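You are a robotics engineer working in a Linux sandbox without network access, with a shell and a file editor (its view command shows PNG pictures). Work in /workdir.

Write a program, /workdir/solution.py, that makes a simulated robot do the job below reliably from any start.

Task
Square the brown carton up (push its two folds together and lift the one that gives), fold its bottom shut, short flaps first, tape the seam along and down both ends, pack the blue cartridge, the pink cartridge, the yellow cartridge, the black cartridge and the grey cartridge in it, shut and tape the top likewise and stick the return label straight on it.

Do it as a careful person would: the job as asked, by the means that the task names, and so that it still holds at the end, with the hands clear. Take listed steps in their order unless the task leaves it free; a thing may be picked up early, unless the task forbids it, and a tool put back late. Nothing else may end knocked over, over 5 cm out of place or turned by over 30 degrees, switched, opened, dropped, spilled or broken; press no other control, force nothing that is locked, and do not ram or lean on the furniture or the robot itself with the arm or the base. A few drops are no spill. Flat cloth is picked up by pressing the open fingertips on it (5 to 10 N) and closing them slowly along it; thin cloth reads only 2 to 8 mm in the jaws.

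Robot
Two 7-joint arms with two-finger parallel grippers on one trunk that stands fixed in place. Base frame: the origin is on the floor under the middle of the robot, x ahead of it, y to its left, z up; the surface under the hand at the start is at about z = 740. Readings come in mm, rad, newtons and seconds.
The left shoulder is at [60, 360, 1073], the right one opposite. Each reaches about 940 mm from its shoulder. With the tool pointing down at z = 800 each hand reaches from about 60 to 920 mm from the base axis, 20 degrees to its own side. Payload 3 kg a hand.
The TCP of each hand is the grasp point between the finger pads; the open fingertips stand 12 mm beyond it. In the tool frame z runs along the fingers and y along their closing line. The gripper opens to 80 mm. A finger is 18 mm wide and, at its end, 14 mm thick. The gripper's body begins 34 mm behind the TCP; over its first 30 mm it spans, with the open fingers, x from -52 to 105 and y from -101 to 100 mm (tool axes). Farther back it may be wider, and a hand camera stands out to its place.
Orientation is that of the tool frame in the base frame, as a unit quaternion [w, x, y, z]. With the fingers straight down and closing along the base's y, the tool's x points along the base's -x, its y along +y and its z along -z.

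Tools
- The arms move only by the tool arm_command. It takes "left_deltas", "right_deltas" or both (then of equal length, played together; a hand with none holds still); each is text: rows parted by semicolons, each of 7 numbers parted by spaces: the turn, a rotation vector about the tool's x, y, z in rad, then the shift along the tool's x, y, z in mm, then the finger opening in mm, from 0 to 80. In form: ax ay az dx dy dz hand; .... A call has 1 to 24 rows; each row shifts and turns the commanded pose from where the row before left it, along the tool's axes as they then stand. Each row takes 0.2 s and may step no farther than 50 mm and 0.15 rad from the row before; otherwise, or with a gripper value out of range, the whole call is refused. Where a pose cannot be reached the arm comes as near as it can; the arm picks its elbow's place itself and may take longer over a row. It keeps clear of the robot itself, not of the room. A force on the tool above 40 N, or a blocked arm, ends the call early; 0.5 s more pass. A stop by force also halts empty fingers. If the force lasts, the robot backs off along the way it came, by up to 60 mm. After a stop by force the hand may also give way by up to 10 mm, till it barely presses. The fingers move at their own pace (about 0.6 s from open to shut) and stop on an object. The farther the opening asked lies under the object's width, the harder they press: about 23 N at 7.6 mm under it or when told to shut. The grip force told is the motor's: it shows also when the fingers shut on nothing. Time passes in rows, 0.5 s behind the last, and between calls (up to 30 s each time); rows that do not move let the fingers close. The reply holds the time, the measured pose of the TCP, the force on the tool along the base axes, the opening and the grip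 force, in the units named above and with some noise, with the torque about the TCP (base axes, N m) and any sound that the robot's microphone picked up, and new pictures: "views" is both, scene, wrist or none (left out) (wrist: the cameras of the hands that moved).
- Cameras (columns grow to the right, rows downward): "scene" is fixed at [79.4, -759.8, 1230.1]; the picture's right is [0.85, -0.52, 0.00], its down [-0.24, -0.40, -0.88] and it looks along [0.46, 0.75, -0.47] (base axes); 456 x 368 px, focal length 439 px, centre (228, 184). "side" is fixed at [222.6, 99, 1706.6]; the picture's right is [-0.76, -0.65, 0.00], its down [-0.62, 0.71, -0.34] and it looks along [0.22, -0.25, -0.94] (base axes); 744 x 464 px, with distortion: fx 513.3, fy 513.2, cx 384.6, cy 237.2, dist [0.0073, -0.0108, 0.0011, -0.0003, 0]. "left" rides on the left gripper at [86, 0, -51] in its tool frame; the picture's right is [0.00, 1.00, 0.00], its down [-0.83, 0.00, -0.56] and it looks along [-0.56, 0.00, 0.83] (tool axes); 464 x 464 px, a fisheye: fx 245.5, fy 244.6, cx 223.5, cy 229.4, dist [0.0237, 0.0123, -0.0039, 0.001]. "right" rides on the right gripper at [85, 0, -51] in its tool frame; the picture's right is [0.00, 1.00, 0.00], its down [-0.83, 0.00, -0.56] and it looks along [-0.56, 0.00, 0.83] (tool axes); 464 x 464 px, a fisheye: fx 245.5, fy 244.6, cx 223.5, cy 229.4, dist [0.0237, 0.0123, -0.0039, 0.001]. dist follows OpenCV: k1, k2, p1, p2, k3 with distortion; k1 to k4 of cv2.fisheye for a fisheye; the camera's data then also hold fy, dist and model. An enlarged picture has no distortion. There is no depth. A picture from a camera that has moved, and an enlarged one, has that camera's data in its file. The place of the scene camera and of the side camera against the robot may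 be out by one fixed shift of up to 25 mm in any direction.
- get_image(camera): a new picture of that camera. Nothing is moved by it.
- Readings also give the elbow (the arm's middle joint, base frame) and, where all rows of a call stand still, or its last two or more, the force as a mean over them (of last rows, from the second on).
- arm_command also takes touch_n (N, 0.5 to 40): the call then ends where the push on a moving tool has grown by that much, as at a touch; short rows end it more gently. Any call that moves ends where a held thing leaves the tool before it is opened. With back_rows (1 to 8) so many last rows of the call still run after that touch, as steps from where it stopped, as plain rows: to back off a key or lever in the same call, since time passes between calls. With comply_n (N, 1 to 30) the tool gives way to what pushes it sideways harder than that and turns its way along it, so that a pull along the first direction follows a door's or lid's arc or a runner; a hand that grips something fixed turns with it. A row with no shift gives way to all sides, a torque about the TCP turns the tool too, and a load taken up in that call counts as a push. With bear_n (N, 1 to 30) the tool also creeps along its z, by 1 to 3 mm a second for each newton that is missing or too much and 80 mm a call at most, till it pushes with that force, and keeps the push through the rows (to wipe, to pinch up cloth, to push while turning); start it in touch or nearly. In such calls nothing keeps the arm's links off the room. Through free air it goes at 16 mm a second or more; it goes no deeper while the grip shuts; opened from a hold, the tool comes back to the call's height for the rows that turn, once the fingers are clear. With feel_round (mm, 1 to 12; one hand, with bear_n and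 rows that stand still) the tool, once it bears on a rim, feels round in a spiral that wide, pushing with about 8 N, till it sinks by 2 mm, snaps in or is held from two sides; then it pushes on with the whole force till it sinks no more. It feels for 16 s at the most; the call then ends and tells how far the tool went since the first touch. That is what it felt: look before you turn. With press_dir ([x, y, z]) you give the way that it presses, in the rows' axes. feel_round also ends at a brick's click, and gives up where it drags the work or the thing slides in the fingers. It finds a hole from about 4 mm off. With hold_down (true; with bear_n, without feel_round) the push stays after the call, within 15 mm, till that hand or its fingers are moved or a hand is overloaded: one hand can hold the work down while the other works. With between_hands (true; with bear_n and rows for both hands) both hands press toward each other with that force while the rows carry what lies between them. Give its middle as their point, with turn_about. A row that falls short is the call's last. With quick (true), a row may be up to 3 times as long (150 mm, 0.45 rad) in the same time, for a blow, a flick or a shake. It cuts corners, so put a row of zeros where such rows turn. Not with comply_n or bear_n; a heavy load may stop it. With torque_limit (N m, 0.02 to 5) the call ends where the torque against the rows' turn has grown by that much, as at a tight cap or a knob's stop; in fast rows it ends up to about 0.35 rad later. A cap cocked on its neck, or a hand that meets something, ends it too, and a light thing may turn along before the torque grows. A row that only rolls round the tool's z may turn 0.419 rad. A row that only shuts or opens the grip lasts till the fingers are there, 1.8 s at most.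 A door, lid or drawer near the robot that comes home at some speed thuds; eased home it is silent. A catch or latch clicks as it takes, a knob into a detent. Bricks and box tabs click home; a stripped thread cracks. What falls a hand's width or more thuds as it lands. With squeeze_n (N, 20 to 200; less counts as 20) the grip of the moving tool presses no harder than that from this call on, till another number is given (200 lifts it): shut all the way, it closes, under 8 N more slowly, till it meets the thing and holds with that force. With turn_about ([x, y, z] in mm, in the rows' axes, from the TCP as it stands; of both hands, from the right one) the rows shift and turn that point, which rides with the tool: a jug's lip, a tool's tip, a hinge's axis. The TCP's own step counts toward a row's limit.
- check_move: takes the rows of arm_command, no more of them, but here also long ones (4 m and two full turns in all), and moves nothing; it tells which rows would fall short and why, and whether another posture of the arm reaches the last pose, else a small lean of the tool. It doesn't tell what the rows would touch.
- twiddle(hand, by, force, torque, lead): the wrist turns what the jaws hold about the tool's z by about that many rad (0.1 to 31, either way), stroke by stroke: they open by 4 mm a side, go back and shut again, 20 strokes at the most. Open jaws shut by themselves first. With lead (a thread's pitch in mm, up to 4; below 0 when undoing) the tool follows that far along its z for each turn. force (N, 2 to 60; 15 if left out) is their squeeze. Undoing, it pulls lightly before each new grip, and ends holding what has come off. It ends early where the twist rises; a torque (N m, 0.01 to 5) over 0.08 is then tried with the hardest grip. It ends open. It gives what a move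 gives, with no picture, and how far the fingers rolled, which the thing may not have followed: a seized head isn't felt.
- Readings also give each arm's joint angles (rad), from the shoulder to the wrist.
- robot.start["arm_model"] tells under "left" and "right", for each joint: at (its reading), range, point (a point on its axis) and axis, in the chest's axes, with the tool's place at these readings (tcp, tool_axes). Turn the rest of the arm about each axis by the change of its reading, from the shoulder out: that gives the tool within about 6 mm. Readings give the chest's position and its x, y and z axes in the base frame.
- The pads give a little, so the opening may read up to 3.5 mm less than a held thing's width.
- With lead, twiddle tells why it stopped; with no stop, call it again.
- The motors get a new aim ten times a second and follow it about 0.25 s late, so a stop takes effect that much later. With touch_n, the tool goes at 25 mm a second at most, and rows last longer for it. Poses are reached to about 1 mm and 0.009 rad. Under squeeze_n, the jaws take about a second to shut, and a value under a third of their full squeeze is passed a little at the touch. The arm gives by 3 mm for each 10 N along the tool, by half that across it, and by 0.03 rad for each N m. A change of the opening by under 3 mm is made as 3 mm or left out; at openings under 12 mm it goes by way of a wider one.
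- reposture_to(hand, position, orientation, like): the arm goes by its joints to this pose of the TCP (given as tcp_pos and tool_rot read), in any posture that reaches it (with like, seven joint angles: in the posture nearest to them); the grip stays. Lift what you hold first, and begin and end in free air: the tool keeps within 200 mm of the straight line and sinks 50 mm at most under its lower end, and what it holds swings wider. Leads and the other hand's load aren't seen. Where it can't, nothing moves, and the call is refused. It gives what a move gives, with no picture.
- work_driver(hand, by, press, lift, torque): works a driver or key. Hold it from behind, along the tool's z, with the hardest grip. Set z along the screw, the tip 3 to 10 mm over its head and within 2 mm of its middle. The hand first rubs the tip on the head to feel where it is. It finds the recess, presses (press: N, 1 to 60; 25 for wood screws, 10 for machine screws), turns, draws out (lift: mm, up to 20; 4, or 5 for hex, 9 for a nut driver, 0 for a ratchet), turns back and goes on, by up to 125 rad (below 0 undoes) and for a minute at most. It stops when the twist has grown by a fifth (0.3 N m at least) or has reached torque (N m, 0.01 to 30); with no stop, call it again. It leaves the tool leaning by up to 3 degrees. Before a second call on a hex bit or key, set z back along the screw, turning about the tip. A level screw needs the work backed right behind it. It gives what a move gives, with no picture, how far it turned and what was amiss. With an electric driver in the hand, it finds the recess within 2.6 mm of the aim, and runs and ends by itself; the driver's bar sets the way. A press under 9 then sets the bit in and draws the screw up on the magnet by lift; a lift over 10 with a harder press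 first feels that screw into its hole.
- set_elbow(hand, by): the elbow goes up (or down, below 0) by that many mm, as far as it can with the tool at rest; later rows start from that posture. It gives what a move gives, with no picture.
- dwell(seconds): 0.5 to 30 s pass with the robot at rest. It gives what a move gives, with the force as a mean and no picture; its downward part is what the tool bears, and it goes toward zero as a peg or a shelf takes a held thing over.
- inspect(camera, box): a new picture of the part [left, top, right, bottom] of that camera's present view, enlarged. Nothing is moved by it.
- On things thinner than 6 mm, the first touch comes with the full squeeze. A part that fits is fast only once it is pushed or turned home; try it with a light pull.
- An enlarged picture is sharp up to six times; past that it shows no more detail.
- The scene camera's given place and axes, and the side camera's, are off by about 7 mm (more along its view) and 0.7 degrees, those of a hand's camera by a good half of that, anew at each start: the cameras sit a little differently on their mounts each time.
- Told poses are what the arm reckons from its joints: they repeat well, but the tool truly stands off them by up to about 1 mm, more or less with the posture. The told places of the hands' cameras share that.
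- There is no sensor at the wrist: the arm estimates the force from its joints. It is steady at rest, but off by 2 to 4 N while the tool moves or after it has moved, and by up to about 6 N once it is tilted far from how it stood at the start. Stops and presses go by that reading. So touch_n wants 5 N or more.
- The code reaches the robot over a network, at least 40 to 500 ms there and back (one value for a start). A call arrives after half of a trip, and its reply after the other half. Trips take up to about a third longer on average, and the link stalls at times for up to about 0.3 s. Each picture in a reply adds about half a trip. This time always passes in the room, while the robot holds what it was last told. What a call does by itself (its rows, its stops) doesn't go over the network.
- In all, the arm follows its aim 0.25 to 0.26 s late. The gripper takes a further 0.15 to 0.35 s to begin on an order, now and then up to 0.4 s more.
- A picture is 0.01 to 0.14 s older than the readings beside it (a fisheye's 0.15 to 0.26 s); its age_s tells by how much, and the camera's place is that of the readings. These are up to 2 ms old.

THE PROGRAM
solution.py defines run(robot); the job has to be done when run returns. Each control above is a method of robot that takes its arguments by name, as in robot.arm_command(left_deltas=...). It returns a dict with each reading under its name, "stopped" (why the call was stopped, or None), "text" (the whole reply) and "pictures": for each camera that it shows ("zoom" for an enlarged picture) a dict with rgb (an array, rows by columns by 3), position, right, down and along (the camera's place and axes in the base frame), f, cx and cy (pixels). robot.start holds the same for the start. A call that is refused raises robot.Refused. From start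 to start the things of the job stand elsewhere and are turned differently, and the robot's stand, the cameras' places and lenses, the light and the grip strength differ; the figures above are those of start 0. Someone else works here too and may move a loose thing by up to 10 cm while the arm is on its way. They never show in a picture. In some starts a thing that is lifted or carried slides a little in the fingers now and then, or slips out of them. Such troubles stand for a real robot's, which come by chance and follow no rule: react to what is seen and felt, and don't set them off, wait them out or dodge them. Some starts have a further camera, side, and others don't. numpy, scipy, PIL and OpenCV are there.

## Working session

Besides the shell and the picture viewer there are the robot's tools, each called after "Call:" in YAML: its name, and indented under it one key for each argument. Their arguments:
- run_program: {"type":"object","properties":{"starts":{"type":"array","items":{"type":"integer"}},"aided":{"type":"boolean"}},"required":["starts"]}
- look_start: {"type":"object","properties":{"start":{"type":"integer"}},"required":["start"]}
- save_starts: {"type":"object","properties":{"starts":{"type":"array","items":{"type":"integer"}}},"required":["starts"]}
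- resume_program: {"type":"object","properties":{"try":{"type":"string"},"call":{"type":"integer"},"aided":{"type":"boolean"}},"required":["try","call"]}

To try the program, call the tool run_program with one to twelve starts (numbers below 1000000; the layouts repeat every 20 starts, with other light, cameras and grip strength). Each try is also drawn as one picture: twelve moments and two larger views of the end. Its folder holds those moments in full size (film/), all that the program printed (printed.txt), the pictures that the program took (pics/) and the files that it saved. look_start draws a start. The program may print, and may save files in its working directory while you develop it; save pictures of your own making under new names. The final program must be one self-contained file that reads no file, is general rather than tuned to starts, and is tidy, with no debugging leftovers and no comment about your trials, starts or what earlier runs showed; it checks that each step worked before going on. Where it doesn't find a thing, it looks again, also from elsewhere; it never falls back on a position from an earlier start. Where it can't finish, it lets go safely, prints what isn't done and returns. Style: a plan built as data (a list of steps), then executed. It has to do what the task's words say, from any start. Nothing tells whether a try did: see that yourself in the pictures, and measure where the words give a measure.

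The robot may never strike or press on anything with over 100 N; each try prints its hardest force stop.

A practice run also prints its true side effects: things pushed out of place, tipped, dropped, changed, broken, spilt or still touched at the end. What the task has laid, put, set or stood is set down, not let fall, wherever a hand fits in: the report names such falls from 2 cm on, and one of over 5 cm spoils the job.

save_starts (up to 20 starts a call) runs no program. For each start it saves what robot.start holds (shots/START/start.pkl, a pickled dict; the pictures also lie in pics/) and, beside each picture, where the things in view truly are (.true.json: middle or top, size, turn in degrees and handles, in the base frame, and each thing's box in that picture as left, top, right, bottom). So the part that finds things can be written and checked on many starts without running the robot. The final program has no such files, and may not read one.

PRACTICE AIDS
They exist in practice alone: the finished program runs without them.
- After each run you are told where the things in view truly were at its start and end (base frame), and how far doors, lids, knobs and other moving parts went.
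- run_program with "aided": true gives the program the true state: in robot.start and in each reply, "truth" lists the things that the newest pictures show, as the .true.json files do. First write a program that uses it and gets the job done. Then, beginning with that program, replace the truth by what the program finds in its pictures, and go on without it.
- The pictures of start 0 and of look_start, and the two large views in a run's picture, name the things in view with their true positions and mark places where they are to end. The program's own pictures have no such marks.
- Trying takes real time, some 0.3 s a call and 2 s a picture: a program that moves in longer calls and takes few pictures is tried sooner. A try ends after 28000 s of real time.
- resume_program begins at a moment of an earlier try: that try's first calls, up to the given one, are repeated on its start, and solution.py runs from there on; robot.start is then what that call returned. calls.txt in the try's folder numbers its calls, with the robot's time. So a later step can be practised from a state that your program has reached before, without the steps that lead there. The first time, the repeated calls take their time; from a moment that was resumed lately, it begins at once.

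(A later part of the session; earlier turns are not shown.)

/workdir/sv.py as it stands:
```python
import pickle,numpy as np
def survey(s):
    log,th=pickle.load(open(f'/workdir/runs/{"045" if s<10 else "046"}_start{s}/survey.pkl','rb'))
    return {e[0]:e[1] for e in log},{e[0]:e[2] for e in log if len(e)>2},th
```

```bash
cd /workdir && sed -n 330,610p src/e_job.py
```

```text
            for height in range(19, 0, -3):
                run((-104, height, 5), step=3)
                push = arms.force('right')[2] - hanging
                if push > 7:
                    self.grasp = self.grasp.moved(-X * (height - 10 + (push - 11) / 3))
                    return
            raise Trouble('the roller does not meet the seam')

        def along_and_down():
            run((-104, 10, 5), (106, 10, 5), step=8)
            run((106, 22, 5), (END + 6, 22, 65), (END + 6, -6, 65), step=10)
            run((END - 4, -12, 65), step=3)
            run((END - 4, -38, 65), step=3)
            run((END + 4, -50, 65), (END + 4, -50, 35), step=4, swing=0.08)
            run((END + 40, -50, 35), (END + 40, 90, 10), (60, 130, 0), step=15)

        up = -16, 0, 9          # banked toward the robot, the wrist keeps clear of what stands behind the carton
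        holding = [holding_down(box, rim, angle) for angle in sweep(start, 90, 8)]
        arms.approach(left=[holding[0].moved(Z * 15), *holding])
        arms.move(left=holding + [holding[-1].moved(Z * -9)], step=4, hold=2)
        arms.bring(rim + 330, right=poses([(0, 130, 0), (-END - 15, 60, *up), (-END, -35, *up), (-104, 10, 5),
                                           (106, 22, 5), (END + 6, 22, 65), (END - 4, -38, 65)]))
        require(self.gun_sits_well(), 'the gun has slipped')
        shutting = [(-104, 12 + FLAP * cos(angle), 5, WIDTH / 2 + 4 - FLAP * sin(angle)) for angle in sweep(start, 82, 8)]
        run((-104, shutting[0][1] + 20, *shutting[0][2:]), step=20)
        hanging = arms.force('right')[2]
        run(*shutting, step=5)
        bear_on_seam(hanging)
        along_and_down()
        require(self.gun_sits_well(), 'the gun has slipped')
        run((-END - 15, 90, *up), (-END - 12, -35, *up), step=20)
        run((-END + 8, -35, *up), step=3)
        run((-END + 8, -13, *up), step=3)
        run((-END - 6, -4, *up), (-END - 6, 35, *up), (-104, 35, 5), (-104, 25, 5), step=5)
        bear_on_seam(arms.force('right')[2])
        along_and_down()

    def lay_gun_down(self):
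        """Lay the gun in its place, or farther out if something is in the way."""
        arms, high = self.arms, self.carton.rim + 330
        arms.rise('right', height=high)
        arms.shift(Z * 50, 'left', step=10, slack=50)
        if arms.width('right') < 10:
            return
        arms.bring(high, right=self.gun_way(self.gun_home)[::-1])
        arms.park('left')
        self.gun_sits_well()
        for aside in (0, 55):
            place = self.gun_home._replace(y=self.gun_home.y - aside)
            way = self.gun_way(place)
            arms.move(right=way[1 if aside else -1:0:-1], step=14, swing=0.06, slack=100)
            if not arms.move(right=way[0], step=25, touch=8):
                break
        self.release_handle()
        self.gun = place

    def return_gun(self):
        if not self.put_back:
            self.pick_gun_up()
        self.lay_gun_down()
        self.put_back = None
        self.find_gun()
        require(self.gun.near(self.gun_home, 75, 15) and not self.overturned, 'the gun does not lie in its place')

    def check_tape(self):
        self.slide_to(self.spot)
        arms, carton = self.arms, self.carton
        require(min(carton.near, carton.far) > 70, 'the tape does not hold the flaps')
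        views = self.eyes.look(**{hand: looking(carton.place.shifted(yaw=90 + 90 * side), 300, carton.rim - TABLE + 190)
                                  for hand, side in SIDE.items()})
        self.seen = arms.reading
        bare = [name for name, contrast in tape_contrasts(views, carton.place, carton.rim).items() if contrast < 0.25]
        require(not bare, 'there is no tape on ' + ', '.join(bare))

    def flip(self):
        arms, box, goal = self.arms, self.look().place, self.spot
        if self.carton.rim == RIM_UPRIGHT:
            return
        self.hopes = [Carton(goal, RIM_UPRIGHT, 90, 0, 0, 0, 0)]
        low, high, down = RIM_INVERTED + CARD - 62, TABLE + 195, TABLE + 62
        options = []
        for roll in (180, -180):
            way = [rolling(box, np.interp(pitch, [0, 45], [high, low + 25]), -3, pitch, 0) for pitch in (45, 30, 15, 0)]
            way += [rolling(box.toward(goal, share), high, -3, 0, roll * share) for share in np.linspace(0, 1, 13)[1:]]
            way += [rolling(goal, np.interp(pitch, [-25, 0], [down + 25, high]), -3, pitch, roll) for pitch in (-12, -25)]
            options.append((arms.strain(**by_hand(way[::2])), roll, way))
        _, roll, way = min(options, key=lambda option: option[0])
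        start = rolling(box, low, -3, 45, 0)

        def turn_back():
            done = np.argmax([np.trace(pair['left'].R.T @ arms.aim['left'].R) for pair in way])
            arms.move(**by_hand([*way[done::-1], start]), step=10, slack=30)
            self.part_hands()

        arms.approach(**by_hand([rolling(box, low, 18, 45, 0), *way]))
        self.put_back = turn_back
        arms.move(**start, step=5, hold=2)
        arms.move(**by_hand(way), step=20, swing=0.12, hold=2, slack=15)
        self.put_back = self.part_hands
        arms.move(**rolling(goal, down, -3, -25, roll), step=4, hold=2)
        self.put_back = None
        arms.move(**by_hand([rolling(goal, down + rise, gap, -25, roll) for rise, gap in ((0, 5), (25, 25))]), step=6)
        arms.rise(*HANDS)
        require(self.look().rim == RIM_UPRIGHT, 'the carton does not stand on its bottom')

    def spread(self):
        self.slide_to(self.spot)
        arms, carton = self.arms, self.carton
        box, rim, start = carton.place, carton.rim, max(carton.near, carton.far)
        self.hopes = [carton.with_flaps(long=-82)]
        way = [inside_long_flaps(box, rim, angle) for angle in sweep(start, -140, 8)]
        arms.approach(**by_hand([inside_long_flaps(box, rim, start, gap=18), *way]))
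        arms.move(**by_hand(way), step=8)
        arms.wait(6)
        arms.move(**by_hand([inside_long_flaps(box, rim, angle) for angle in sweep(-132, -60, 8)]), step=12)
        carton = self.look()
        require(max(carton.near, carton.far) < -55, 'a long flap stands up again')

    def best_pinch(self, colour):
        """The best pinch on a cartridge, and how clear it is of the things around."""
        around = [*self.around(colour), standing(self.tray, 2000, 2000, 0, TABLE),
                  standing(self.carton.place, LENGTH + 2 * CARD, WIDTH + 2 * CARD, TABLE, RIM_UPRIGHT + FLAP)]
        options = []
        for pinch, drawback in cartridge_pinches(self.loose[colour]):
            clearance = min(thing.distances(hand_outline(pinch)).min() for thing in around)
            drawback += 5 * sum(np.linalg.norm(miss.point(-50 * Z) - pinch.point(-50 * Z)) < 12 for miss in self.misses)
            options.append((drawback - 2 * min(clearance, 4), clearance, pinch))
        options = sorted(options, key=lambda option: option[0])[:20]
        return min(options, key=lambda option: option[0] + self.arms.strain(**{self.packer: option[2:]}))[1:]

    def take_cartridge(self, colour, pinch):
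        """Pinch a cartridge and lift it. Returns how it sits in the hand."""
        arms, hand, cartridge = self.arms, self.packer, self.loose[colour]
        self.misses.append(pinch)
        arms.approach(**{hand: [pinch.moved(Z * 45), pinch]})
        if arms.move(**{hand: pinch}, step=5, touch=8):
            require(arms.pose(hand).p[2] < pinch.p[2] + 5, 'the fingers met something on their way down')
            arms.shift(Z * 1.5, hand)
        held = Block((cartridge.p - arms.pose(hand).p) @ pinch.R, pinch.R.T @ cartridge.R, CARTRIDGE)
        require(abs(arms.grip(hand, 0) - np.ptp(held.corners()[:, 1])) < 4, 'the cartridge is not between the fingers')
        self.misses = []

        def put_back():
            if arms.grip(hand, 0) < 10:
                self.loose[colour] = cartridge._replace(p=arms.pose(hand).point(held.p))
            else:
                arms.approach(**{hand: [pinch.moved(Z * 30).opened(0)]})
                arms.move(**{hand: pinch.opened(0)}, step=4, touch=6)

        self.put_back = put_back
        arms.shift(Z * 50, hand, step=12)
        return held

    def stow(self, held):
        """Lower the held cartridge between the others, push those toward the long walls with it and let it go."""
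        arms, hand, box = self.arms, self.packer, self.carton.place
        _, width, _ = np.ptp(held.corners(), axis=0)
        limit = 44.5 - width / 2                        # the fingers keep clear of the walls
        entry = np.clip((self.gap[1] - self.gap[-1]) / 2, -limit, limit)
        pushes = held.corners()[:, 2].max() > 48        # low enough not to tip the others over
        arms.approach(**{hand: [in_carton(box, hand, held, entry, 50), in_carton(box, hand, held, entry)]})
        for w in np.clip(entry + np.array([0, 5, -5, 10, -10]), -limit, limit):
            arms.move(**{hand: in_carton(box, hand, held, w, 45)}, step=10)
            if not arms.move(**{hand: in_carton(box, hand, held, w, 3)}, step=5, touch=7):
                break
        for side in (-1, 1) if self.rows[-1] else (-1,):
            room = WIDTH / 2 - 2 - self.rows[side] if pushes else self.gap[side] - 3
            w = side * min(limit, room - width / 2)
            arms.move(**{hand: in_carton(box, hand, held, w, 3)}, step=6)
            self.gap[side] = side * w + width / 2
        arms.move(**{hand: in_carton(box, hand, held, w)}, step=3, hold=1)
        require(arms.width(hand) > width - 4, 'the cartridge has slipped')
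        self.put_back = None
        self.rows[side] += width
        self.gap[side] -= width
        arms.grip(hand, width + 9)
        arms.move(**{hand: in_carton(box, hand, held, w / 2, 60, width + 9)}, step=15)

    def note_packed(self):
        """Look into the carton, and strike off the cartridges that have turned up in it."""
        box = self.look().place
        for colour in list(self.loose):
            shown = contents(self.eyes.views.values(), box, colour)
            if shown > self.shown.get(colour, np.inf) + 3.5:
                del self.loose[colour]

    def pack(self, colour):
        """Pack a cartridge; if another one hems it in, that one goes first."""
        self.note_packed()
        while colour in self.loose:
            self.arms.park(*set(HANDS) - {self.packer})
            self.find_cartridge(colour)
            pinches = {name: self.best_pinch(name) for name, other in self.loose.items()
                       if other and np.linalg.norm(other.p - self.loose[colour].p) < 75}
            taken = colour if pinches[colour][0] > -1 else max(pinches, key=lambda name: pinches[name][0])
            self.shown = {taken: contents(self.eyes.views.values(), self.carton.place, taken)}
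            self.stow(self.take_cartridge(taken, pinches[taken][1]))
            self.note_packed()
            require(taken not in self.loose, 'the %s cartridge is not to be seen in the carton' % taken)

    def label_spot(self):
        """On the nearer long flap, along the seam."""
        return self.carton.place.shifted(w=-44)

    def lay_label(self):
        arms = self.arms
        self.look()
        spot = self.label_spot()
        if match_label(self.eyes.views.values(), spot, RIM_UPRIGHT + CARD):
            return
        arms.park('right')
        label = self.eyes.find('label', 'left', self.feeder.shifted(-33), lambda place: [looking(place, 125, 275)],
                               match_label)
        pinch = [label_pinch(label, *way) for way in ((19, 22, 40), (0, 0, 40), (-2, 3, 25), (-3, 8, 14), (-3, 18, 0))]
        arms.approach(TABLE + 260, left=pinch)
        arms.move(left=pinch[1], step=8, hold=1)
        arms.move(left=pinch[2:4], hold=3)
        arms.move(left=pinch[4], hold=5)
        arms.move(left=[label_pinch(label, -10, 42, 0), label_pinch(label, -30, 107, 0)], step=5, hold=2)
        arc = [laying(spot, np.sqrt(92 ** 2 - lift ** 2) - 50, lift) for lift in (72, 62, 50, 40, 30, 20, 12)]
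        arms.approach(TABLE + 260, left=[laying(spot, 20, 95), *arc])
        arms.move(left=arc, step=5, hold=2)
        arms.approach(TABLE + 260, right=[dabbing(spot, 30, 20), dabbing(spot, -48, 0)])
        arms.move(right=[dabbing(spot, 30, lift) for lift in DAB[:-1]], step=4, hold=1)
        arms.move(left=laying(spot, 42, 14, 8), step=2, hold=5)
        arms.move(left=[laying(spot, 60, 14, 8), laying(spot, 80, 40, 8)], step=3, hold=2)
        arms.move(left=laying(spot, 160, 200, 8))
        arms.shift(Z * 12, 'right')
        arms.move(right=[dabbing(spot, u, lift) for u in (10, -10, -30, -48) for lift in DAB], step=25)

    def find_label(self):
        spot = self.label_spot()
        views = self.eyes.scan('right', [looking(spot.shifted(yaw=105), 30, 330)])
        label = match_label(views, spot, RIM_UPRIGHT + CARD)
        require(label, 'the label is not on the carton')
        return label

    def press_label(self):
        arms = self.arms
        arms.park('left')
        label = self.find_label()
        arms.approach(TABLE + 260, right=[dabbing(label, 40, 15, 10), dabbing(label, -48, 0)])
        for grip, spots in ((10, (40, 18, -4, -26, -48)), (40, (-48, -26, -4, 18, 40))):
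            arms.move(right=dabbing(label, spots[0], 8, grip), step=8, hold=4)
            arms.move(right=[dabbing(label, u, lift, grip) for u in spots for lift in DAB], step=25)
        require(self.find_label().near(self.label_spot(), 25, 8), 'the label does not lie straight on the carton')

    def finish(self):
        self.arms.park(*HANDS)


# back: how many earlier steps to redo if this one fails; needed: whether the later ones depend on it
Step = namedtuple('Step', 'name action arguments back needed', defaults=((), 0, True))


def shutting(part):
    return [Step('fold the short %s flaps' % part, Job.fold_short),
            Step('fold the long %s flaps' % part, Job.fold_long, back=1),
            Step('take the tape gun for the %s' % part, Job.take_gun),
            Step('tape the %s' % part, Job.tape, back=1),
            Step('put the tape gun back after the %s' % part, Job.return_gun, needed=False),
            Step('check the tape on the %s' % part, Job.check_tape, back=3)]


PLAN = [
    Step('find the things', Job.survey),
    Step('slide the flat carton clear', Job.centre_flat),
    Step('push the folds together and open the carton', Job.square),
    Step('square the carton', Job.overfold, back=1),
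    Step('stand the carton bottom up', Job.stand_up, back=2),
    *shutting('bottom'),
    Step('turn the carton over', Job.flip),
    Step('spread the long top flaps', Job.spread),
    *(Step('pack the %s cartridge' % colour, Job.pack, (colour,)) for colour in COLOURS),
    *shutting('top'),
    Step('lay the label on the carton', Job.lay_label),
    Step('press the label down', Job.press_label, back=1),
    Step('take the hands clear', Job.finish),
]
```

```bash
cd /workdir && cat lg.sh; for s in 38 45 48; do echo == $s; grep -n -A28 '^#7 ' runs/096_start$s/printed.txt | head -45 | cut -c1-210; done
```

```text
#!/bin/bash
# lg.sh RUN FROM TO [f]  : log between step headers; f keeps the force lines
f=$(ls -d runs/$1* | head -1)/printed.txt
sed -n "/^#$2 /,/^#$3 /p" $f | sed 's/ g[0-9.]*\( \|$\)/&/g; s/  */ /g; s/\[ /[/g; s/the force on the tool passed its limit at/LIMIT/; s/ (the readings are.*//' | cut -c1-150 | grep -v '^ *$' | if [ -z "$4" ]; then grep -v 'F\[' ; else cat; fi
== 38
117:#7 take_gun @127 t280
118-   128 l [ 333 -224 1070] F[2 1 1] g80.0 RP 
119-   129 r [ 538 -288 1070] F[ 0 -1  0] g80.0 RP 
120-   130 l [ 333 -224  900] F[0 0 0] g60.0 r [ 538 -288  899] F[ 0 -1  1] g60.0  
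121-   131 l [ 349 -230  898] F[-8  3  0] g59.9 r [ 521 -283  901] F[10 -3  0] g60.0  
122-   132 l [ 370 -207  898] F[-8  6  1] g60.0 r [ 500 -330  900] F[ 8 -7  1] g60.0  
123-   133 l [ 356 -193  900] F[ 2 -1  1] g60.0 r [ 513 -344  899] F[0 0 0] g60.0  
124-   134 l [ 356 -193 1070] F[ 0 -1  0] g60.0 r [ 514 -344 1070] F[0 0 0] g60.0  
125-   135 l [ 472 -129 1199] F[1 0 0] g60.0 RP 
126-   136 r [ 397 -407 1200] F[ 0  1 -1] g60.0 RP 
127-   137 l [ 472 -129 1199] F[ 1 -1 -1] g80.0 r [ 398 -406 1200] F[0 1 0] g80.0  
128-    139 carton 0.76 (434 -269 -134) s88 L53 54 S88 89 err 0.8 -0.2 0.2 | wall 87 52 53 89 90
129-   140 l [ 480  400 1090] F[1 0 1] g80.0 RP 
130-   141 r [ 463 -526 1070] F[-1  0  0] g80.0 RP 
131-   142 r [ 464 -526  940] F[0 1 1] g80.0  
132-    143 gun (410 -521 -7) err -0.0 -0.4 0.4
133-   144 r [ 463 -527  820] F[-1  0  1] g45.0  
134-   145 r [ 464 -527  770] F[-1  0  0] g45.0  
135-   146 r [ 463 -527  770] F[-2  1  0] g21.8/39  
136-   147 r [ 463 -527  800] F[-1  0 -4] g21.8/39  
137-   148 r [ 462 -527 1098] F[ 1 -1 -3] g21.8/40  
138-   149 r [ 464 -528 1182] F[-1 -3 -3] g21.8/39  stopped in row 18 (right hand): the force on the tool passed its limit at 42 N (the readings are from after th
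139-FAILED 149 [('take_gun', 1514), ('pick_gun_up', 1509)]
140-Could not take the tape gun for the bottom: stopped in row 18 (right hand): the force on the tool passed its limit at 42 N (the readings are from after the stop); the commanded pose is now the measured one
141-   150 r [ 465 -526 1188] F[ 0 -3 -4] g21.8/39  stopped in row 2 (right hand): the force on the tool passed its limit at 46 N (the readings are from after the
142-While letting go: stopped in row 2 (right hand): the force on the tool passed its limit at 46 N (the readings are from after the stop); the commanded pose is now the measured one
143-   151 r [ 466 -526 1187] F[-2 -3  2] g35.9  
144-   152 r [ 400 -650 1090] F[-1  1 -2] g35.9 RP 
145:#7 take_gun @152 t336
146-   153 l [ 471 -130 1199] F[0 0 0] g80.0 RP 
147-   154 r [ 397 -408 1200] F[-1  0 -2] g35.9 RP 
148-   155 l [ 471 -130 1199] F[0 1 0] g80.0 r [ 396 -408 1199] F[-1  0 -1] g79.4  
149-    157 carton 0.74 (434 -269 -134) s88 L52 54 S87 72 err 0.7 -0.3 0.2 | wall 87 52 53 89 90
150-   158 l [ 480  400 1090] F[ 2 -1  1] g80.0 RP 
151-   159 r [ 540 -579 1131] F[-1  0  1] g79.4 RP 
152-   160 r [ 540 -579 1131] F[0 0 1] g79.4  
153-   162 r [ 540 -319 1132] F[ 0 -1  1] g79.4  
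154-    163 gun (537 -356 -138)
155-   164 r [ 486 -315 1194] F[0 0 2] g79.4 RP 
156-   165 r [ 497 -392 1070] F[0 1 0] g79.4 RP 
157-   166 r [ 497 -392  940] F[0 1 1] g79.4  
158-    167 gun (538 -356 -139) err -1.0 0.5 0.1
159-   168 r [ 496 -392 1070] F[-1 -1 -1] g79.4  
160-   refused 168 reposture_to left [ 471. -130. 1199.] it found no way there; nothing moved
161-   169 r [ 396 -408 1199] F[-1  2  0] g79.4 RP 
== 45
131:#7 take_gun @140 t296
132-   141 l [ 336 -322 1070] F[0 1 0] g79.6 RP 
133-   142 r [ 533 -407 1070] F[-1 -1 -1] g79.9 RP 
134-   143 l [ 336 -321  899] F[-1  1  1] g59.8 r [ 532 -407  899] F[ 1 -2 -1] g59.8  
135-   144 l [ 351 -330  899] F[-8  5  2] g59.8 r [ 517 -401  900] F[ 9 -4 -2] g59.8  
136-   145 l [ 379 -260  898] F[-7 10  1] g59.8 r [ 491 -400  901] F[ 7 -9 -2] g59.8  
137-   146 l [ 368 -245  900] F[1 0 0] g59.8 r [ 503 -415  900] F[-1  0 -1] g59.8  
138-   147 l [ 367 -245 1070] F[ 1  0 -1] g59.8 r [ 502 -415 1069] F[ 0  0 -2] g59.8  
139-   148 l [ 472 -191 1200] F[-1  0  2] g59.8 RP 
140-   149 r [ 397 -469 1200] F[1 0 0] g59.8 RP 
141-   150 l [ 472 -191 1199] F[0 0 0] g79.6 r [ 397 -469 1200] F[0 0 0] g79.9  
142-    152 carton 0.76 (434 -330 -141) s88 L52 53 S93 89 err -1.3 -0.8 -0.1 | wall 88 51 53 88 90
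143-   153 l [ 480  400 1090] F[0 1 0] g79.6 RP 
144-   154 r [ 473 -693 1071] F[-1  0  1] g79.9 RP 
145-   155 r [ 473 -693  940] F[0 0 0] g79.9  
146-    156 gun (428 -671 -27) err 0.6 0.8 0.1
147-   157 r [ 476 -695  820] F[1 1 0] g44.9  
148-   158 r [ 477 -696  770] F[0 0 0] g44.9  
149-   159 r [ 476 -696  770] F[ 0 -1 -1] g22.1/27  
150-   160 r [ 476 -696  800] F[-1  0 -6] g21.8/27  
151-   161 r [ 476 -696 1098] F[ 0 -1 -6] g21.8/27  
152-   162 r [ 444 -668 1161] F[ 0  0 -6] g22.1/27  stopped in row 14 (right hand): the force on the tool passed its limit at 40 N (the readings are from after th
153-FAILED 162 [('take_gun', 1514), ('pick_gun_up', 1509)]
154-Could not take the tape gun for the bottom: stopped in row 14 (right hand): the force on the tool passed its limit at 40 N (the readings are from after the stop); the commanded pose is now the measured one
155-   163 r [ 429 -656 1205] F[ 0  0 -6] g21.8/27  stopped in row 4 (right hand): the force on the tool passed its limit at 40 N (the readings are from after the
156-While letting go: stopped in row 4 (right hand): the force on the tool passed its limit at 40 N (the readings are from after the stop); the commanded pose is now the measured one
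157-   164 r [ 429 -656 1206] F[-1  0 -2] g36.0  
158-   165 r [ 400 -650 1090] F[-1  0  0] g36.0 RP 
159:#7 take_gun @165 t350
160-   166 l [ 472 -191 1200] F[0 1 2] g79.6 RP 
161-   167 r [ 398 -468 1200] F[-1 -1  0] g36.0 RP 
162-   168 l [ 472 -191 1199] F[0 1 2] g79.6 r [ 397 -468 1200] F[-1 -1 -1] g79.6  
163-    170 carton 0.76 (434 -330 -141) s88 L52 53 S90 87 err -1.1 -0.9 0.0 | wall 88 51 53 88 90
164-   171 l [ 480  401 1090] F[0 1 1] g79.6 RP 
165-   172 r [ 540 -639 1132] F[ 0 -1 -1] g79.6 RP 
166-   173 r [ 541 -640 1132] F[ 0 -1 -1] g79.6  
167-   175 r [ 540 -380 1131] F[ 0 -2 -2] g79.6  
168-    176 gun NOT FOUND
169-    176 OVERTURNED (557 -484 -87)
170-   177 r [ 560 -537 1070] F[0 0 0] g79.6 RP 
171-   178 r [ 560 -537  940] F[0 0 0] g79.6  
172-    179 gun NOT FOUND ([543.0, -573.0, 767.0])
173-    179 OVERTURNED (557 -487 -87) err -0.8 1.7 -0.3
174-   180 r [ 560 -538 1070] F[0 0 0] g79.6  
175-   181 l [ 472 -191 1200] F[0 2 0] g79.6 RP 
== 48
136:#7 take_gun @148 t334
137-   149 l [ 334 -267 1070] F[2 0 2] g79.8 RP 
138-   150 r [ 535 -341 1070] F[0 0 3] g80.1 RP 
139-   151 l [ 333 -267  900] F[2 1 1] g59.8 r [ 535 -341  899] F[-2  2  1] g60.1  
140-   152 l [ 349 -274  899] F[-9  6  3] g59.5 r [ 518 -335  901] F[10 -2  0] g60.1  
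141-   153 l [ 379 -260  898] F[-8 10  1] g59.8 r [ 491 -401  901] F[ 7 -8  0] g60.1  
142-   154 l [ 368 -245  899] F[2 0 2] g59.8 r [ 503 -415  900] F[-2  1  1] g60.1  
143-   155 l [ 367 -244 1070] F[3 1 1] g59.8 r [ 502 -416 1070] F[-2  1  0] g60.1  
144-   156 l [ 472 -191 1200] F[1 0 0] g59.8 RP 
145-   157 r [ 398 -469 1199] F[0 2 1] g60.1 RP 
146-   158 l [ 472 -191 1199] F[1 1 1] g79.8 r [ 398 -469 1199] F[0 2 1] g80.1  
147-    160 carton 0.75 (436 -330 -141) s88 L51 54 S83 81 err 0.5 0.7 0.8 | wall 88 51 53 88 91
148-   161 l [ 480  400 1089] F[ 3 -1  0] g79.8 RP 
149-   162 r [ 409 -644 1070] F[0 3 2] g80.1 RP 
150-   163 r [ 409 -644  940] F[1 1 3] g80.1  
151-    164 gun (355 -653 9) err -1.3 1.0 -0.5
152-   165 r [ 409 -644  820] F[0 2 2] g45.0  
153-   166 r [ 408 -644  770] F[0 2 3] g45.0  
154-   167 r [ 408 -644  770] F[0 3 3] g21.8/27  
155-   168 r [ 408 -644  799] F[ 0  2 -4] g21.8/26  
156-   169 r [ 408 -643 1092] F[ 0  2 -3] g21.8/26  
157-   170 r [ 409 -645 1172] F[ 1 -1 -9] g22.1/26  stopped in row 20 (right hand): the arm was blocked; the commanded pose is now the measured one
158-FAILED 170 [('take_gun', 1514), ('pick_gun_up', 1509)]
159-Could not take the tape gun for the bottom: stopped in row 20 (right hand): the arm was blocked; the commanded pose is now the measured one
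160-   171 r [ 411 -645 1187] F[  0   0 -11] g22.1/26  stopped in row 3 (right hand): the force on the tool passed its limit at 40 N (the readings are from after the
161-While letting go: stopped in row 3 (right hand): the force on the tool passed its limit at 40 N (the readings are from after the stop); the commanded pose is now the measured one
162-   172 r [ 411 -645 1187] F[ 1  0 -1] g35.9  
163-   173 r [ 400 -650 1090] F[0 1 1] g35.9 RP 
164:#7 take_gun @173 t393
165-   174 l [ 472 -192 1199] F[2 3 1] g79.8 RP 
166-   175 r [ 398 -469 1199] F[-1  2  1] g35.9 RP 
167-   176 l [ 473 -191 1199] F[0 2 2] g79.8 r [ 398 -470 1199] F[-1  2  1] g79.8  
168-    178 carton 0.68 (422 -311 -143) s89 L51 53 S66 88 err 0.2 0.3 0.1 | wall 88 51 53 88 91
169-   179 l [ 358 -226 1070] F[3 2 2] g79.8 RP 
170-   180 r [ 487 -396 1070] F[0 2 1] g79.8 RP 
171-   181 l [ 358 -226  900] F[5 0 0] g59.8 r [ 486 -397  899] F[-1  1  1] g59.8  
172-   182 l [ 368 -240  899] F[-7 13  4] g59.5 r [ 477 -383  901] F[ 7 -9  0] g59.8  
173-   183 l [ 379 -260  898] F[-6 12  2] g59.8 r [ 492 -400  900] F[ 7 -7  1] g60.1  
174-   184 l [ 367 -245  900] F[ 1  0 -1] g59.8 r [ 503 -415  900] F[-1  2  1] g59.8  
175-   185 l [ 367 -245 1071] F[ 1  1 -1] g59.8 r [ 503 -415 1069] F[-1  1  1] g59.8  
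176-   186 l [ 473 -190 1199] F[ 0  2 -1] g59.8 RP 
177-   187 r [ 397 -469 1199] F[0 2 0] g59.8 RP 
178-   188 l [ 472 -191 1199] F[2 2 1] g79.8 r [ 397 -469 1200] F[0 2 0] g79.8  
179-    190 carton 0.68 (436 -330 -141) s88 L51 53 S80 80 err 0.2 1.2 -0.4 | wall 89 51 53 88 91
180-   191 l [ 480  400 1090] F[4 1 0] g79.8 RP 
```

```bash
cd /workdir && diff old/src_ctx12a/e_job.py src/e_job.py; diff old/src_ctx12a/d_poses.py src/d_poses.py; ls runs/096_start38 runs/096_start38/film | head -60
```

```text
13c13
<         self.gun_home = None        # where the gun was first taken from
---
>         self.gun = None             # where the gun lies, if that is known
45,46c45,46
<     def find_gun(self, guess):
<         """Find the gun and see which of its sides is up."""
---
>     def find_gun(self):
>         """Find the gun and see which of its sides is up. If there is no telling where it is, look from afar first."""
51a52,57
>         guess, self.gun = self.gun, None
>         if not guess:
>             spot = Place(self.carton.middle.x + 80, self.carton.middle.y - 180, 0)
>             views = self.eyes.scan('right', [looking(spot.shifted(w=w), 20, 480, 0) for w in (-130, 130)])
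>             guess = rough_place(views, green, gun_shape, spot, TABLE + 44, 420, range(-180, 180, 8))
>             guess = match(views[:1], guess) or match(views[1:], guess) or guess
54a61,64
>     def around(self, colour):
>         """The things that stand near a cartridge."""
>         return [feeder_block(self.feeder)] + [other for name, other in self.loose.items() if other and name != colour]
> 
56,57c66
<         others = [other for name, other in self.loose.items() if other and name != colour]
<         cartridge = match_cartridge(views, colour, spot, reach, others)
---
>         cartridge = match_cartridge(views, colour, spot, reach, self.around(colour))
69a79
>         self.loose[colour] = None
87,88c97
<         beside = Place(middle.x, middle.y - 330, 0)
<         self.gun = match_gun(views['right'][-1:], beside, gun_shape)
---
>         self.gun = match_gun(views['right'][-1:], Place(middle.x, middle.y - 330, 0), gun_shape)
90c99,100
<             self.find_gun(beside)
---
>             self.find_gun()
>         self.gun_home = self.gun
210c220
<         place = self.spot._replace(y=np.clip(-330, self.right_limit + 140, self.left_limit - 140))
---
>         place = self.spot._replace(y=np.clip(-330, self.gun_home.at(54)[1] + 258, self.left_limit - 140))
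245c255
<         arms.shift(Z * -35, 'right', step=3, touch=6)
---
>         arms.shift(Z * -40, 'right', step=3, touch=6)
251,252c261,263
<         place = min((self.gun_home.shifted(a) for a in (0, 40, 80)), key=lambda place: arms.strain(right=tipping_gun(place)))
<         way = tipping_gun(place)
---
>         places = [self.gun_home.shifted(a) for a in (0, 40, 80)]
>         place = min(places, key=lambda place: arms.strain(right=tipping_gun(place)))
>         way, high = tipping_gun(place), self.carton.rim + 330
256c267,269
<                 arms.approach(self.carton.rim + 330, right=way)
---
>                 above = [arms.within_reach('right', pose.raised(high)) for pose in (arms.aim['right'], way[0])]
>                 arms.move(right=above, step=14, swing=0.06, slack=300)
>                 arms.approach(high, right=way)
258a272
>                 self.gun = place
261c275
<         self.put_back = lay
---
>         self.put_back, self.gun = lay, None
265c279
<         self.find_gun(place)
---
>         self.find_gun()
267a282,285
>     def gun_way(self, place):
>         return [self.arms.within_reach('right', pose) if pose.p[2] > SAFE - 200 else pose
>                 for pose in gun_raising(place, self.grasp, self.carton.place.yaw + 90)]
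> 
271,272c289,295
<         self.find_gun(self.gun)
<         self.gun_home = self.gun_home or self.gun
---
>         self.find_gun()
>         carton = standing(self.carton.place, LENGTH + 2 * CARD, WIDTH + 2 * CARD, TABLE, self.carton.rim + 40)
>         hand = on_butt(self.gun, -42, 20, -10) if self.overturned else gun_lying(self.gun, GUN_GRASP)
>         if carton.distances(hand_outline(hand)).min() < 5:
>             self.slide_to(Place(self.spot.x, self.left_limit - 130, -90))
>             arms.park('left')
>             self.find_gun()
277,278c300,302
<         arms.shift(Z * 30, 'right', step=8)
<         arms.rise('right')
---
>         way, self.gun = self.gun_way(self.gun), None
>         arms.move(right=way[0], step=6)
>         arms.move(right=way[1:], step=14, swing=0.06, slack=100)
283a308
>         require(self.carton.place.near(self.taping_place(), 22, 7), 'the carton had to make way for the gun')
289c314
<         return 17 < self.arms.width('right') < 26 and -10 < droop < 14
---
>         return 17 < self.arms.width('right') < 26 and -10 < droop < 12
348a374,376
>         arms.bring(high, right=self.gun_way(self.gun_home)[::-1])
>         arms.park('left')
>         self.gun_sits_well()
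350,356c378,381
<             self.gun = self.gun_home._replace(y=self.gun_home.y - aside)
<             arms.bring(high, right=[gun_lying(self.gun, self.grasp)])
<             arms.park('left')
<             self.gun_sits_well()
<             lying = gun_lying(self.gun, self.grasp)
<             arms.move(right=arms.within_reach('right', lying.raised(SAFE)))
<             if not arms.move(right=lying.moved(Z * 25), step=25, touch=8):
---
>             place = self.gun_home._replace(y=self.gun_home.y - aside)
>             way = self.gun_way(place)
>             arms.move(right=way[1 if aside else -1:0:-1], step=14, swing=0.06, slack=100)
>             if not arms.move(right=way[0], step=25, touch=8):
358a384
>         self.gun = place
364,366c390,392
<         self.put_back, goal = None, self.gun
<         self.find_gun(goal)
<         require(self.gun.near(goal, 30, 15) and not self.overturned, 'the gun does not lie in its place')
---
>         self.put_back = None
>         self.find_gun()
>         require(self.gun.near(self.gun_home, 75, 15) and not self.overturned, 'the gun does not lie in its place')
420c446
<         require(max(carton.near, carton.far) < -70, 'a long flap stands up again')
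---
>         require(max(carton.near, carton.far) < -55, 'a long flap stands up again')
424,426c450,451
<         around = [other for name, other in self.loose.items() if other and name != colour]
<         around += [feeder_block(self.feeder), standing(self.tray, 2000, 2000, 0, TABLE),
<                    standing(self.carton.place, LENGTH + 2 * CARD, WIDTH + 2 * CARD, TABLE, RIM_UPRIGHT + FLAP)]
---
>         around = [*self.around(colour), standing(self.tray, 2000, 2000, 0, TABLE),
>                   standing(self.carton.place, LENGTH + 2 * CARD, WIDTH + 2 * CARD, TABLE, RIM_UPRIGHT + FLAP)]
429c454
<             clearance = min(thing.clearance(hand_outline(pinch)) for thing in around)
---
>             clearance = min(thing.distances(hand_outline(pinch)).min() for thing in around)
488c513
<             if shown > self.shown.get(colour, np.inf) + 5:
---
>             if shown > self.shown.get(colour, np.inf) + 3.5:
122a123,132
> def gun_raising(place, grasp, yaw):
>     """The way on which the lying gun is lifted and swung till it hangs head down, where its weight can't turn it."""
>     way = [gun_lying(place, grasp, lift) for lift in (30, 170)]
>     for share in np.linspace(0, 1, 6)[1:]:
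>         turned = place.shifted(yaw=wrap(yaw - place.yaw) * share)
>         R = turn(turned.w, 90 * share) @ gun_lying(turned, grasp).R
>         way.append(Pose(way[1].p + Z * 250 * np.sqrt(share), R, 0))
>     return way
> 
> 
runs/096_start38:
calls.txt
film
film.png
log.pkl
pics
printed.txt
solution.py
state_0.bin
state_1.bin
state_2.bin
state_3.bin
state_4.bin
state_5.bin
state_6.bin
state_7.bin
state_7a.bin
state_7b.bin
state_7c.bin

runs/096_start38/film:
00_0s.png
01_25s.png
02_78s.png
03_96s.png
04_126s.png
05_161s.png
06_207s.png
07_261s.png
08_326s.png
09_384s.png
10_475s.png
11_584s.png
```

```bash
cd /workdir && cat mock.py off.py; cat ed.py; cat build.py
```

```text
"""kinematic dry run: python3 mock.py 0 3 5"""
import sys,os,time
os.environ['OMP_NUM_THREADS']='1'
import off,pickle,numpy as np
from off import spheres,gap,own,K,ARM
from o2 import HP,boxdist
from sv import survey
exec(''.join(open('/workdir/src/%s.py'%n).read()+'\n' for n in('a_base','b_arms','c_eyes','d_poses','e_job','f_run')))
np.set_printoptions(precision=2,suppress=True,linewidth=200)
JOB0=sum(open('/workdir/src/%s.py'%n).read().count('\n')+1 for n in('a_base','b_arms','c_eyes','d_poses'))
def layout(s):
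    f='/workdir/v/layout%d.pkl'%s
    if not os.path.exists(f):
        P,poses,th=survey(s); M=pickle.load(open('/workdir/mounts.pkl','rb')); W=white_of(View(P['v2']['right'])); V=[View(P[v]['right'],80,M[s]['right'],W) for v in('v0','v1','v2','v3')]
        c=th['brown carton']; F=Place(*c['centre'][:2],c['yaw']).shifted(75)
        g=rough_place(V,green,gun_shape,Place(550,-600,0),784,350,range(-180,180,8))
        pickle.dump((th,tuple(g),tuple(table_edge(V[2],F))),open(f,'wb'))
    return pickle.load(open(f,'rb'))
GUNPTS=np.array([(-61,0,30,14),(0,0,30,14),(60,0,30,14),(223,-32,29,22),(180,-10,29,22)]+[(120+27*cos(a),24+27*sin(a),29,25) for a in range(0,360,60)],float)
class Mock:
    class Refused(Exception): pass
    def __init__(s,n):
        s.th,g,e=layout(n); s.gun,s.edge=Place(*g),Place(*e); s.q={h:np.array(ARM[h]['at'],float) for h in HANDS}; s.g={h:80 for h in HANDS}; s.notes={}; s.step=''; s.t=0; s.job=None
        s.cmd={h:s.fk(h) for h in HANDS}; s.start=dict(s.read(),arm_model=ARM); s.start['chest position']=[0,0,1073.]
        l=s.th.get('carton leaflet'); s.leaf=Place(*l['centre'][:2],l['yaw']+90) if l else Place(s.edge.x+510,-250,0)
        s.P=lambda n,dy=0:Place(*s.th[n]['centre'][:2],s.th[n]['yaw']+dy); s.left=list(COLOURS)
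    def fk(s,h): p,R,_,_=K[h].forward(s.q[h][None]); return Pose(p[0],R[0],0)
    def read(s):
        r={'stopped':None}
        for h in HANDS:
            p=s.fk(h); w=s.g[h] or {'stand_up':3,'pack':23,'lay_label':0.3}.get(s.step.split(':')[-1],22)
            r.update({h+'_tcp_pos':p.p,h+'_tool_rot':np.roll(Rotation.from_matrix(p.R).as_quat(),1),h+'_grip_width':w,h+'_wrist_force':np.array([0,0,11.*(h=='right' and 'tape' in s.step and (p.p[2]-s.job.carton.rim)<186+p.R[2,2]*0)]),h+'_joint angles':s.q[h]})
        return r
    def note(s,k,v,limit):
        if v<limit:
            if os.environ.get('DBG')==k: print(s.step,k,round(v),s.q['left'],s.q['right'],s.fk('left').p,s.fk('right').p)
            if k[:5] in('short','limit','carto'):
                import traceback; k+='@%d'%[f.lineno-JOB0 for f in traceback.extract_stack() if f.name==s.step.split(':')[1]][0]
            d=s.notes.setdefault(s.step,{}); d[k]=min(d.get(k,1e9),round(v))
    def check(s,hands):
        s.note('gap',gap(s.q['left'],s.q['right']),30)
        for h in hands:
            p=s.fk(h); P=HP@p.R.T+p.p; S=spheres(h,s.q[h],True); s.note('own'+h[0],own(h,s.q[h]),20)
            F=np.array([p.point(np.array([x,y*(s.g[h]/2+14),12.])) for x in(-9,9) for y in(-1,1)])
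            B=np.r_[np.c_[P,np.zeros(len(P))],S[9:-6]]
            s.note('table'+h[0],(B[:,2]-B[:,3]).min()-740,8)
            if h=='right' and s.job.put_back==s.job.lay_gun_down:
                G=(GUNPTS[:,:3]-GUN_GRASP.p)@GUN_GRASP.R@p.R.T+p.p; B=np.r_[B,np.c_[G,GUNPTS[:,3]]]
                s.note('butt',np.hypot(*(G[0]-K[h].points[0])[:2])-130,10)
                if 'return' in s.step or not isinstance(hands,dict): s.note('gun-box',boxdist(G,s.job.carton.place,(113,78),s.job.carton.rim+66)-25,20)
                L=spheres('left',s.q['left']); s.note('gun-left',(np.linalg.norm(G[:,None]-L[None,:,:3],axis=2)-L[None,:,3]-GUNPTS[:,3,None]).min(),15)
            elif 'gun' not in s.step:
                A=np.r_[B,np.c_[F,np.zeros(4)]]; d=A[:,:3]-s.gun.at(120,24); s.note('gun'+h[0],min((np.hypot(np.maximum(np.hypot(d[:,0],d[:,1])-52,0),np.maximum(d[:,2]-794,0))-A[:,3]).min(),boxdist(A[:,:3],s.gun,(62,10),784)),8)
            d=B[:,:3]-s.leaf.at(z=873); n=-s.leaf.u*0.81+Z*0.59; up=s.leaf.u*0.59+Z*0.81
            s.note('leaf'+h[0],(np.linalg.norm([np.maximum(d@n,0),np.maximum(abs(d@s.leaf.w)-210,0),np.maximum(d@up-165,0)],axis=0)-B[:,3]).min(),int(os.environ.get('LEAF',25)))
            if 'pack' in s.step and p.p[1]>s.job.carton.place.y+130:
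                c=s.job.carton.place; d=B[:,:3]-c.at(-113,0,830); s.note('carton'+h[0],(np.linalg.norm([d@c.u,np.maximum(abs(d@c.w)-78,0),np.maximum(abs(d[:,2])-88,0)],axis=0)-B[:,3]).min(),18)
            A=np.r_[P,F] if 'label' not in s.step else P
            s.note('feeder'+h[0],boxdist(A,s.P('label feeder'),(60,59),815),6)
            A=np.r_[P,F] if 'pack' not in s.step else P
            s.note('cartr'+h[0],min([boxdist(A,s.P(c+' cartridge'),(44,12),784) for c in s.left]+[99]),6)
    def arm_command(s,views=None,touch_n=None,**k):
        rows={h:[[float(v) for v in r.split()] for r in k[h+'_deltas'].split(';')] for h in HANDS if h+'_deltas' in k}
        for i in range(len(list(rows.values())[0])):
            s.t+=0.2
            for h in rows:
                r=rows[h][i]; c=s.cmd[h]; assert np.linalg.norm(r[:3])<0.15 and np.linalg.norm(r[3:6])<50
                s.cmd[h]=c=Pose(c.p+c.R@r[3:6],c.R@Rotation.from_rotvec(r[:3]).as_matrix(),0); s.g[h]=r[6]
                s.q[h]=K[h].solve(c,s.q[h][None],5)[0][0]; f=s.fk(h)
                if np.linalg.norm(f.p-c.p)>1: s.q[h]=K[h].solve(c,s.q[h][None],12)[0][0]; f=s.fk(h)
                s.note('short'+h[0],-np.linalg.norm(f.p-c.p),-2); m=np.r_[s.q[h]-K[h].low,K[h].high-s.q[h]]; s.note('limit'+h[0]+'%+d'%((m.argmin()%7+1)*(m.argmin()//7*2-1)),100*m.min(),6)
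            if i%2==0: s.check(rows)
            if touch_n==6 and i==3: return dict(s.read(),stopped='as much as was asked')
        s.t+=0.7; return s.read()
    def reposture_to(s,hand,position,orientation,like):
        pose=Pose(np.array(position),Rotation.from_quat(np.roll(orientation,-1)).as_matrix(),0); q,c=K[hand].solve(pose,np.array([like]),4); qs=np.linspace(s.q[hand],q[0],12)
        p=K[hand].forward(qs)[0]; d=p[-1]-p[0]; t=np.clip((p-p[0])@d/(d@d+1e-9),0,1); dev=np.linalg.norm(p-p[0]-t[:,None]*d,axis=1).max(); sink=min(p[0,2],p[-1,2])-p[:,2].min()
        g=[gap(x,s.q['right']) if hand=='left' else gap(s.q['left'],x) for x in qs]
        why='reach' if np.linalg.norm(p[-1]-pose.p)>2 else 'dev' if dev>200 else 'sink' if sink>50 else 'gap' if min(g[1:])<min(55,g[0]) else None
        if why: d=s.notes.setdefault(s.step,{}); k='no%s_%s'%(hand[0],why); d[k]=d.get(k,0)+1; raise s.Refused(why)
        for x in qs: s.q[hand]=x; s.check([hand])
        s.cmd[hand]=pose; s.t+=2.7; return s.read()
    def dwell(s,seconds): s.t+=seconds; return s.read()
def dry(n,first=0,last=99):
    r=Mock(n); G=globals(); job=r.job=Job(r)
    Eyes.view=lambda s,h:None
    def mc(views,guesses,spot):
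        c=guesses[0]; P=np.concatenate(c.shape()); d=P-r.gun.at(120,24)
        r.note('box-gun',min((np.hypot(np.maximum(np.hypot(d[:,0],d[:,1])-52,0),np.maximum(d[:,2]-794,0))).min(),boxdist(P,r.gun,(62,10),784)),10)
        r.note('box-tray',boxdist(P,Place(*np.mean([r.P(k+' cartridge') for k in COLOURS],0)),(57,150),784),5); r.note('box-edge',P[P[:,2]<748,0].min()-r.edge.x,0)
        return 0.8,c
    G.update(match_carton=mc,match_gun=lambda v,s,f:r.gun,contents=lambda v,b,c:20.*(c not in r.left),tape_contrasts=lambda *a:{},gun_droop=lambda *a:float(os.environ.get('DROOP',1)),
      match_cartridge=lambda v,c,*a:standing(r.P(c+' cartridge').shifted(-2),84,24,743,783),match_label=lambda v,s,z=815:r.P('return label',90) if z==815 else s if 'press' in r.step else None,
      find_mounts=lambda *a:job.eyes.mounts,white_of=lambda v:1,table_edge=lambda *a:r.edge,cartridges=lambda *a:{c:r.P(c+' cartridge') for c in COLOURS},
      rough_place=lambda v,c,*a:r.P('brown carton').shifted(75) if c is brown else r.P('pink cartridge') if c is not navy else r.P('label feeder',90),View=lambda *a:None)
    Eyes.view=lambda s,h:type('V',(),{'picture':0})
    out=''; take=Job.take_cartridge
    def tk(j,c,p):
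        if p.grip<41 or abs(p.R[2,2]+0.891)>0.01 or p.R[1,0]<0: r.note('pinch%d_%d'%(p.grip,np.degrees(np.arccos(-p.R[2,2]))*np.sign(p.R[1,0])),0,1)
        r.left.remove(c); return take(j,c,p)
    Job.take_cartridge=tk
    for i,st in enumerate(PLAN[:last+1]):
        r.step='%d:%s'%(i,st.action.__name__)
        try: st.action(job,*st.arguments)
        except Trouble as e: out='FAIL %s %s'%(r.step,e); break
    print(n,'edge %d spot %d %d gap %d t%d'%(r.edge.x,*job.spot[:2],job.left_limit-job.right_limit,r.t),out,'\n    '+' | '.join(k.split(':')[0]+' '+' '.join('%s=%d'%x for x in v.items()) for k,v in ((k,{a:b for a,b in v.items() if not(a.endswith('_gap') and b<3 or a=='gun-left' and b>=15 or a=='tablel' and b>=7 or a=='box-edge' and b>-5)}) for k,v in r.notes.items()) if v),flush=True)
if __name__=='__main__':
    a=[x for x in sys.argv[1:] if '=' not in x]; o=dict(x.split('=') for x in sys.argv[1:] if '=' in x)
    ns=[int(x) for x in a] or range(20)
    for n in ns: layout(n)
    import multiprocessing as mp
    with mp.Pool(2,maxtasksperchild=1) as p: p.starmap(dry,[(n,0,int(o.get('last',99))) for n in ns],1)
import sys,pickle,numpy as np
src=''.join(open('/workdir/src/%s.py'%n).read() for n in('a_base','b_arms','d_poses'))
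exec(src)
from lib0 import ARM
np.set_printoptions(precision=2,suppress=True,linewidth=200)
K={h:Kinematics(ARM[h],np.array([0,0,1073.])) for h in HANDS}
def spheres(h,q,cap=False):
    p,R,pts,ax=K[h].forward(np.array([q],float)); p,R,pts,ax=p[0],R[0],pts[0],ax[0]
    fore=pts[4]-ax[4]*np.sign(ax[4]@(pts[4]-pts[3]))*384
    chain=[(pts[0]-Z*300,75),(pts[0],75),(pts[2],68),(pts[3],72),(fore,68),((fore+pts[4])/2,62),(pts[4],62),(pts[6],52),(p-100*R[:,2],45)]
    out=[]
    for (a,r),(b,r2) in zip(chain,chain[1:]):
        for t in np.linspace(0,1,max(2,int(np.linalg.norm(b-a)/40))): out.append([*(a+(b-a)*t),r+(r2-r)*t])
    if cap:
        for x,y in((22,0),(-22,0),(0,22),(0,-22)): out.append([*(p+R@[x,y,-270]),26])
        out.append([*(p+R@[0,0,-248]),45])
    for y in(-75,-37,0,37,75): out.append([*(p+R@[0,y,-65]),28])
    out.append([*(p+R@[85,0,-62]),20])
    return np.array(out)
def gap(ql,qr):
    a,b=spheres('left',ql),spheres('right',qr)
    d=np.linalg.norm(a[:,None,:3]-b[None,:,:3],axis=2)-a[:,None,3]-b[None,:,3]
    return d.min()
def own(h,q):
    a=spheres(h,q); c=a[:9]; w=a[-12:]
    return (np.linalg.norm(c[:,None,:3]-w[None,:,:3],axis=2)-c[:,None,3]-w[None,:,3]).min()
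def track(h,path):
    q,c=K[h].posture(path); qs=[]; q=q[None]
    for p in path: q,_=K[h].solve(p,q,16); qs.append(q[0])
    return qs,c
def pair(paths):
    t={h:track(h,paths[h]) for h in paths}; n=max(len(t[h][0]) for h in t)
    g=min(gap(t['left'][0][min(i,len(t['left'][0])-1)],t['right'][0][min(i,len(t['right'][0])-1)]) for i in range(n)) if len(t)>1 else 999
    return [round(float(t[h][1]),1) for h in t],int(g),int(min(own(h,q) for h in t for q in t[h][0]))
if __name__=='__main__':
    print(gap([1.253, 0.972, -0.017, 0.963, -0.602, 1.557, -0.995],[0.204, 0.778, -0.086, 1.182, 1.344, 2.178, 1.515]))
    from sv import survey
    for s in range(20):
        th=survey(s)[2]; g=th.get('green tape gun'); t=th.get('cartridge tray'); lf=th.get('carton leaflet')
        cs=[th[c+' cartridge'] for c in('blue','pink','yellow','black','grey')]
        yl=min(c['centre'][1] for c in cs)-58
        if g:
            P=Place(*g['centre'][:2],g['yaw']).shifted(-84.7,-17); yr=max(P.at(120,25)[1]+52,P.at(-61,10)[1],P.at(223,-32)[1]+12)
        else: yr=np.nan
        print(s,'tray',int(yl),'gun',round(yr),'mid',round((yl+yr)/2),'gap',round(yl-yr)) if g else print(s,'tray',yl)
def sub(f,a,b,cnt=1):
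    s=open(f).read(); assert a in s,(f,a[:60]); open(f,'w').write(s.replace(a,b,cnt))
def between(f,a,b,new):
    s=open(f).read(); i=s.index(a); j=s.index(b,i) if b else len(s); open(f,'w').write(s[:i]+new+s[j:])
A,B,C,D,E,F,ZD=['/workdir/src/%s.py'%n for n in('a_base','b_arms','c_eyes','d_poses','e_job','f_run','z_dev')]
#!/usr/bin/env python3
"""build.py [from=RUN:STEP] [last=N] [v=1] [f=maxfails] [quiet=0] [x=extra.py] | final"""
import sys,glob,base64,pickle,zlib
a=dict((x.split('=')+['1'])[:2] for x in sys.argv[1:])
rd=lambda n:open('/workdir/src/'+n+'.py').read()
s=''.join(rd(n).rstrip('\n')+'\n\n\n' for n in['a_base','b_arms','c_eyes','d_poses','e_job'])+rd('f_run').lstrip('\n')
if 'final' not in a:
    dev={k:int(a[k]) for k in('last','v','f','quiet') if k in a}
    if 'from' in a:
        r,st=a['from'].split(':'); d=sorted(glob.glob('/workdir/runs/'+r+'*'))[0]; b=open(f'{d}/state_{st}.bin','rb').read()
        dev.update(first=int(st.rstrip('abcdefgh')),state=base64.b64encode(b).decode()); print('resume',d.split('/')[-1],pickle.loads(zlib.decompress(b))[0])
    s+='\nDEV=%r\n'%dev+rd('z_dev')+(open(a['x']).read() if 'x' in a else '')
if 'chunk' in a: s=s.replace('len(rows[hand]), 24)','len(rows[hand]), %s)'%a['chunk']).replace('[i:i + 24]','[i:i + %s]'%a['chunk'])
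open('/workdir/solution.py','w').write(s); compile(s,'s','exec')
```

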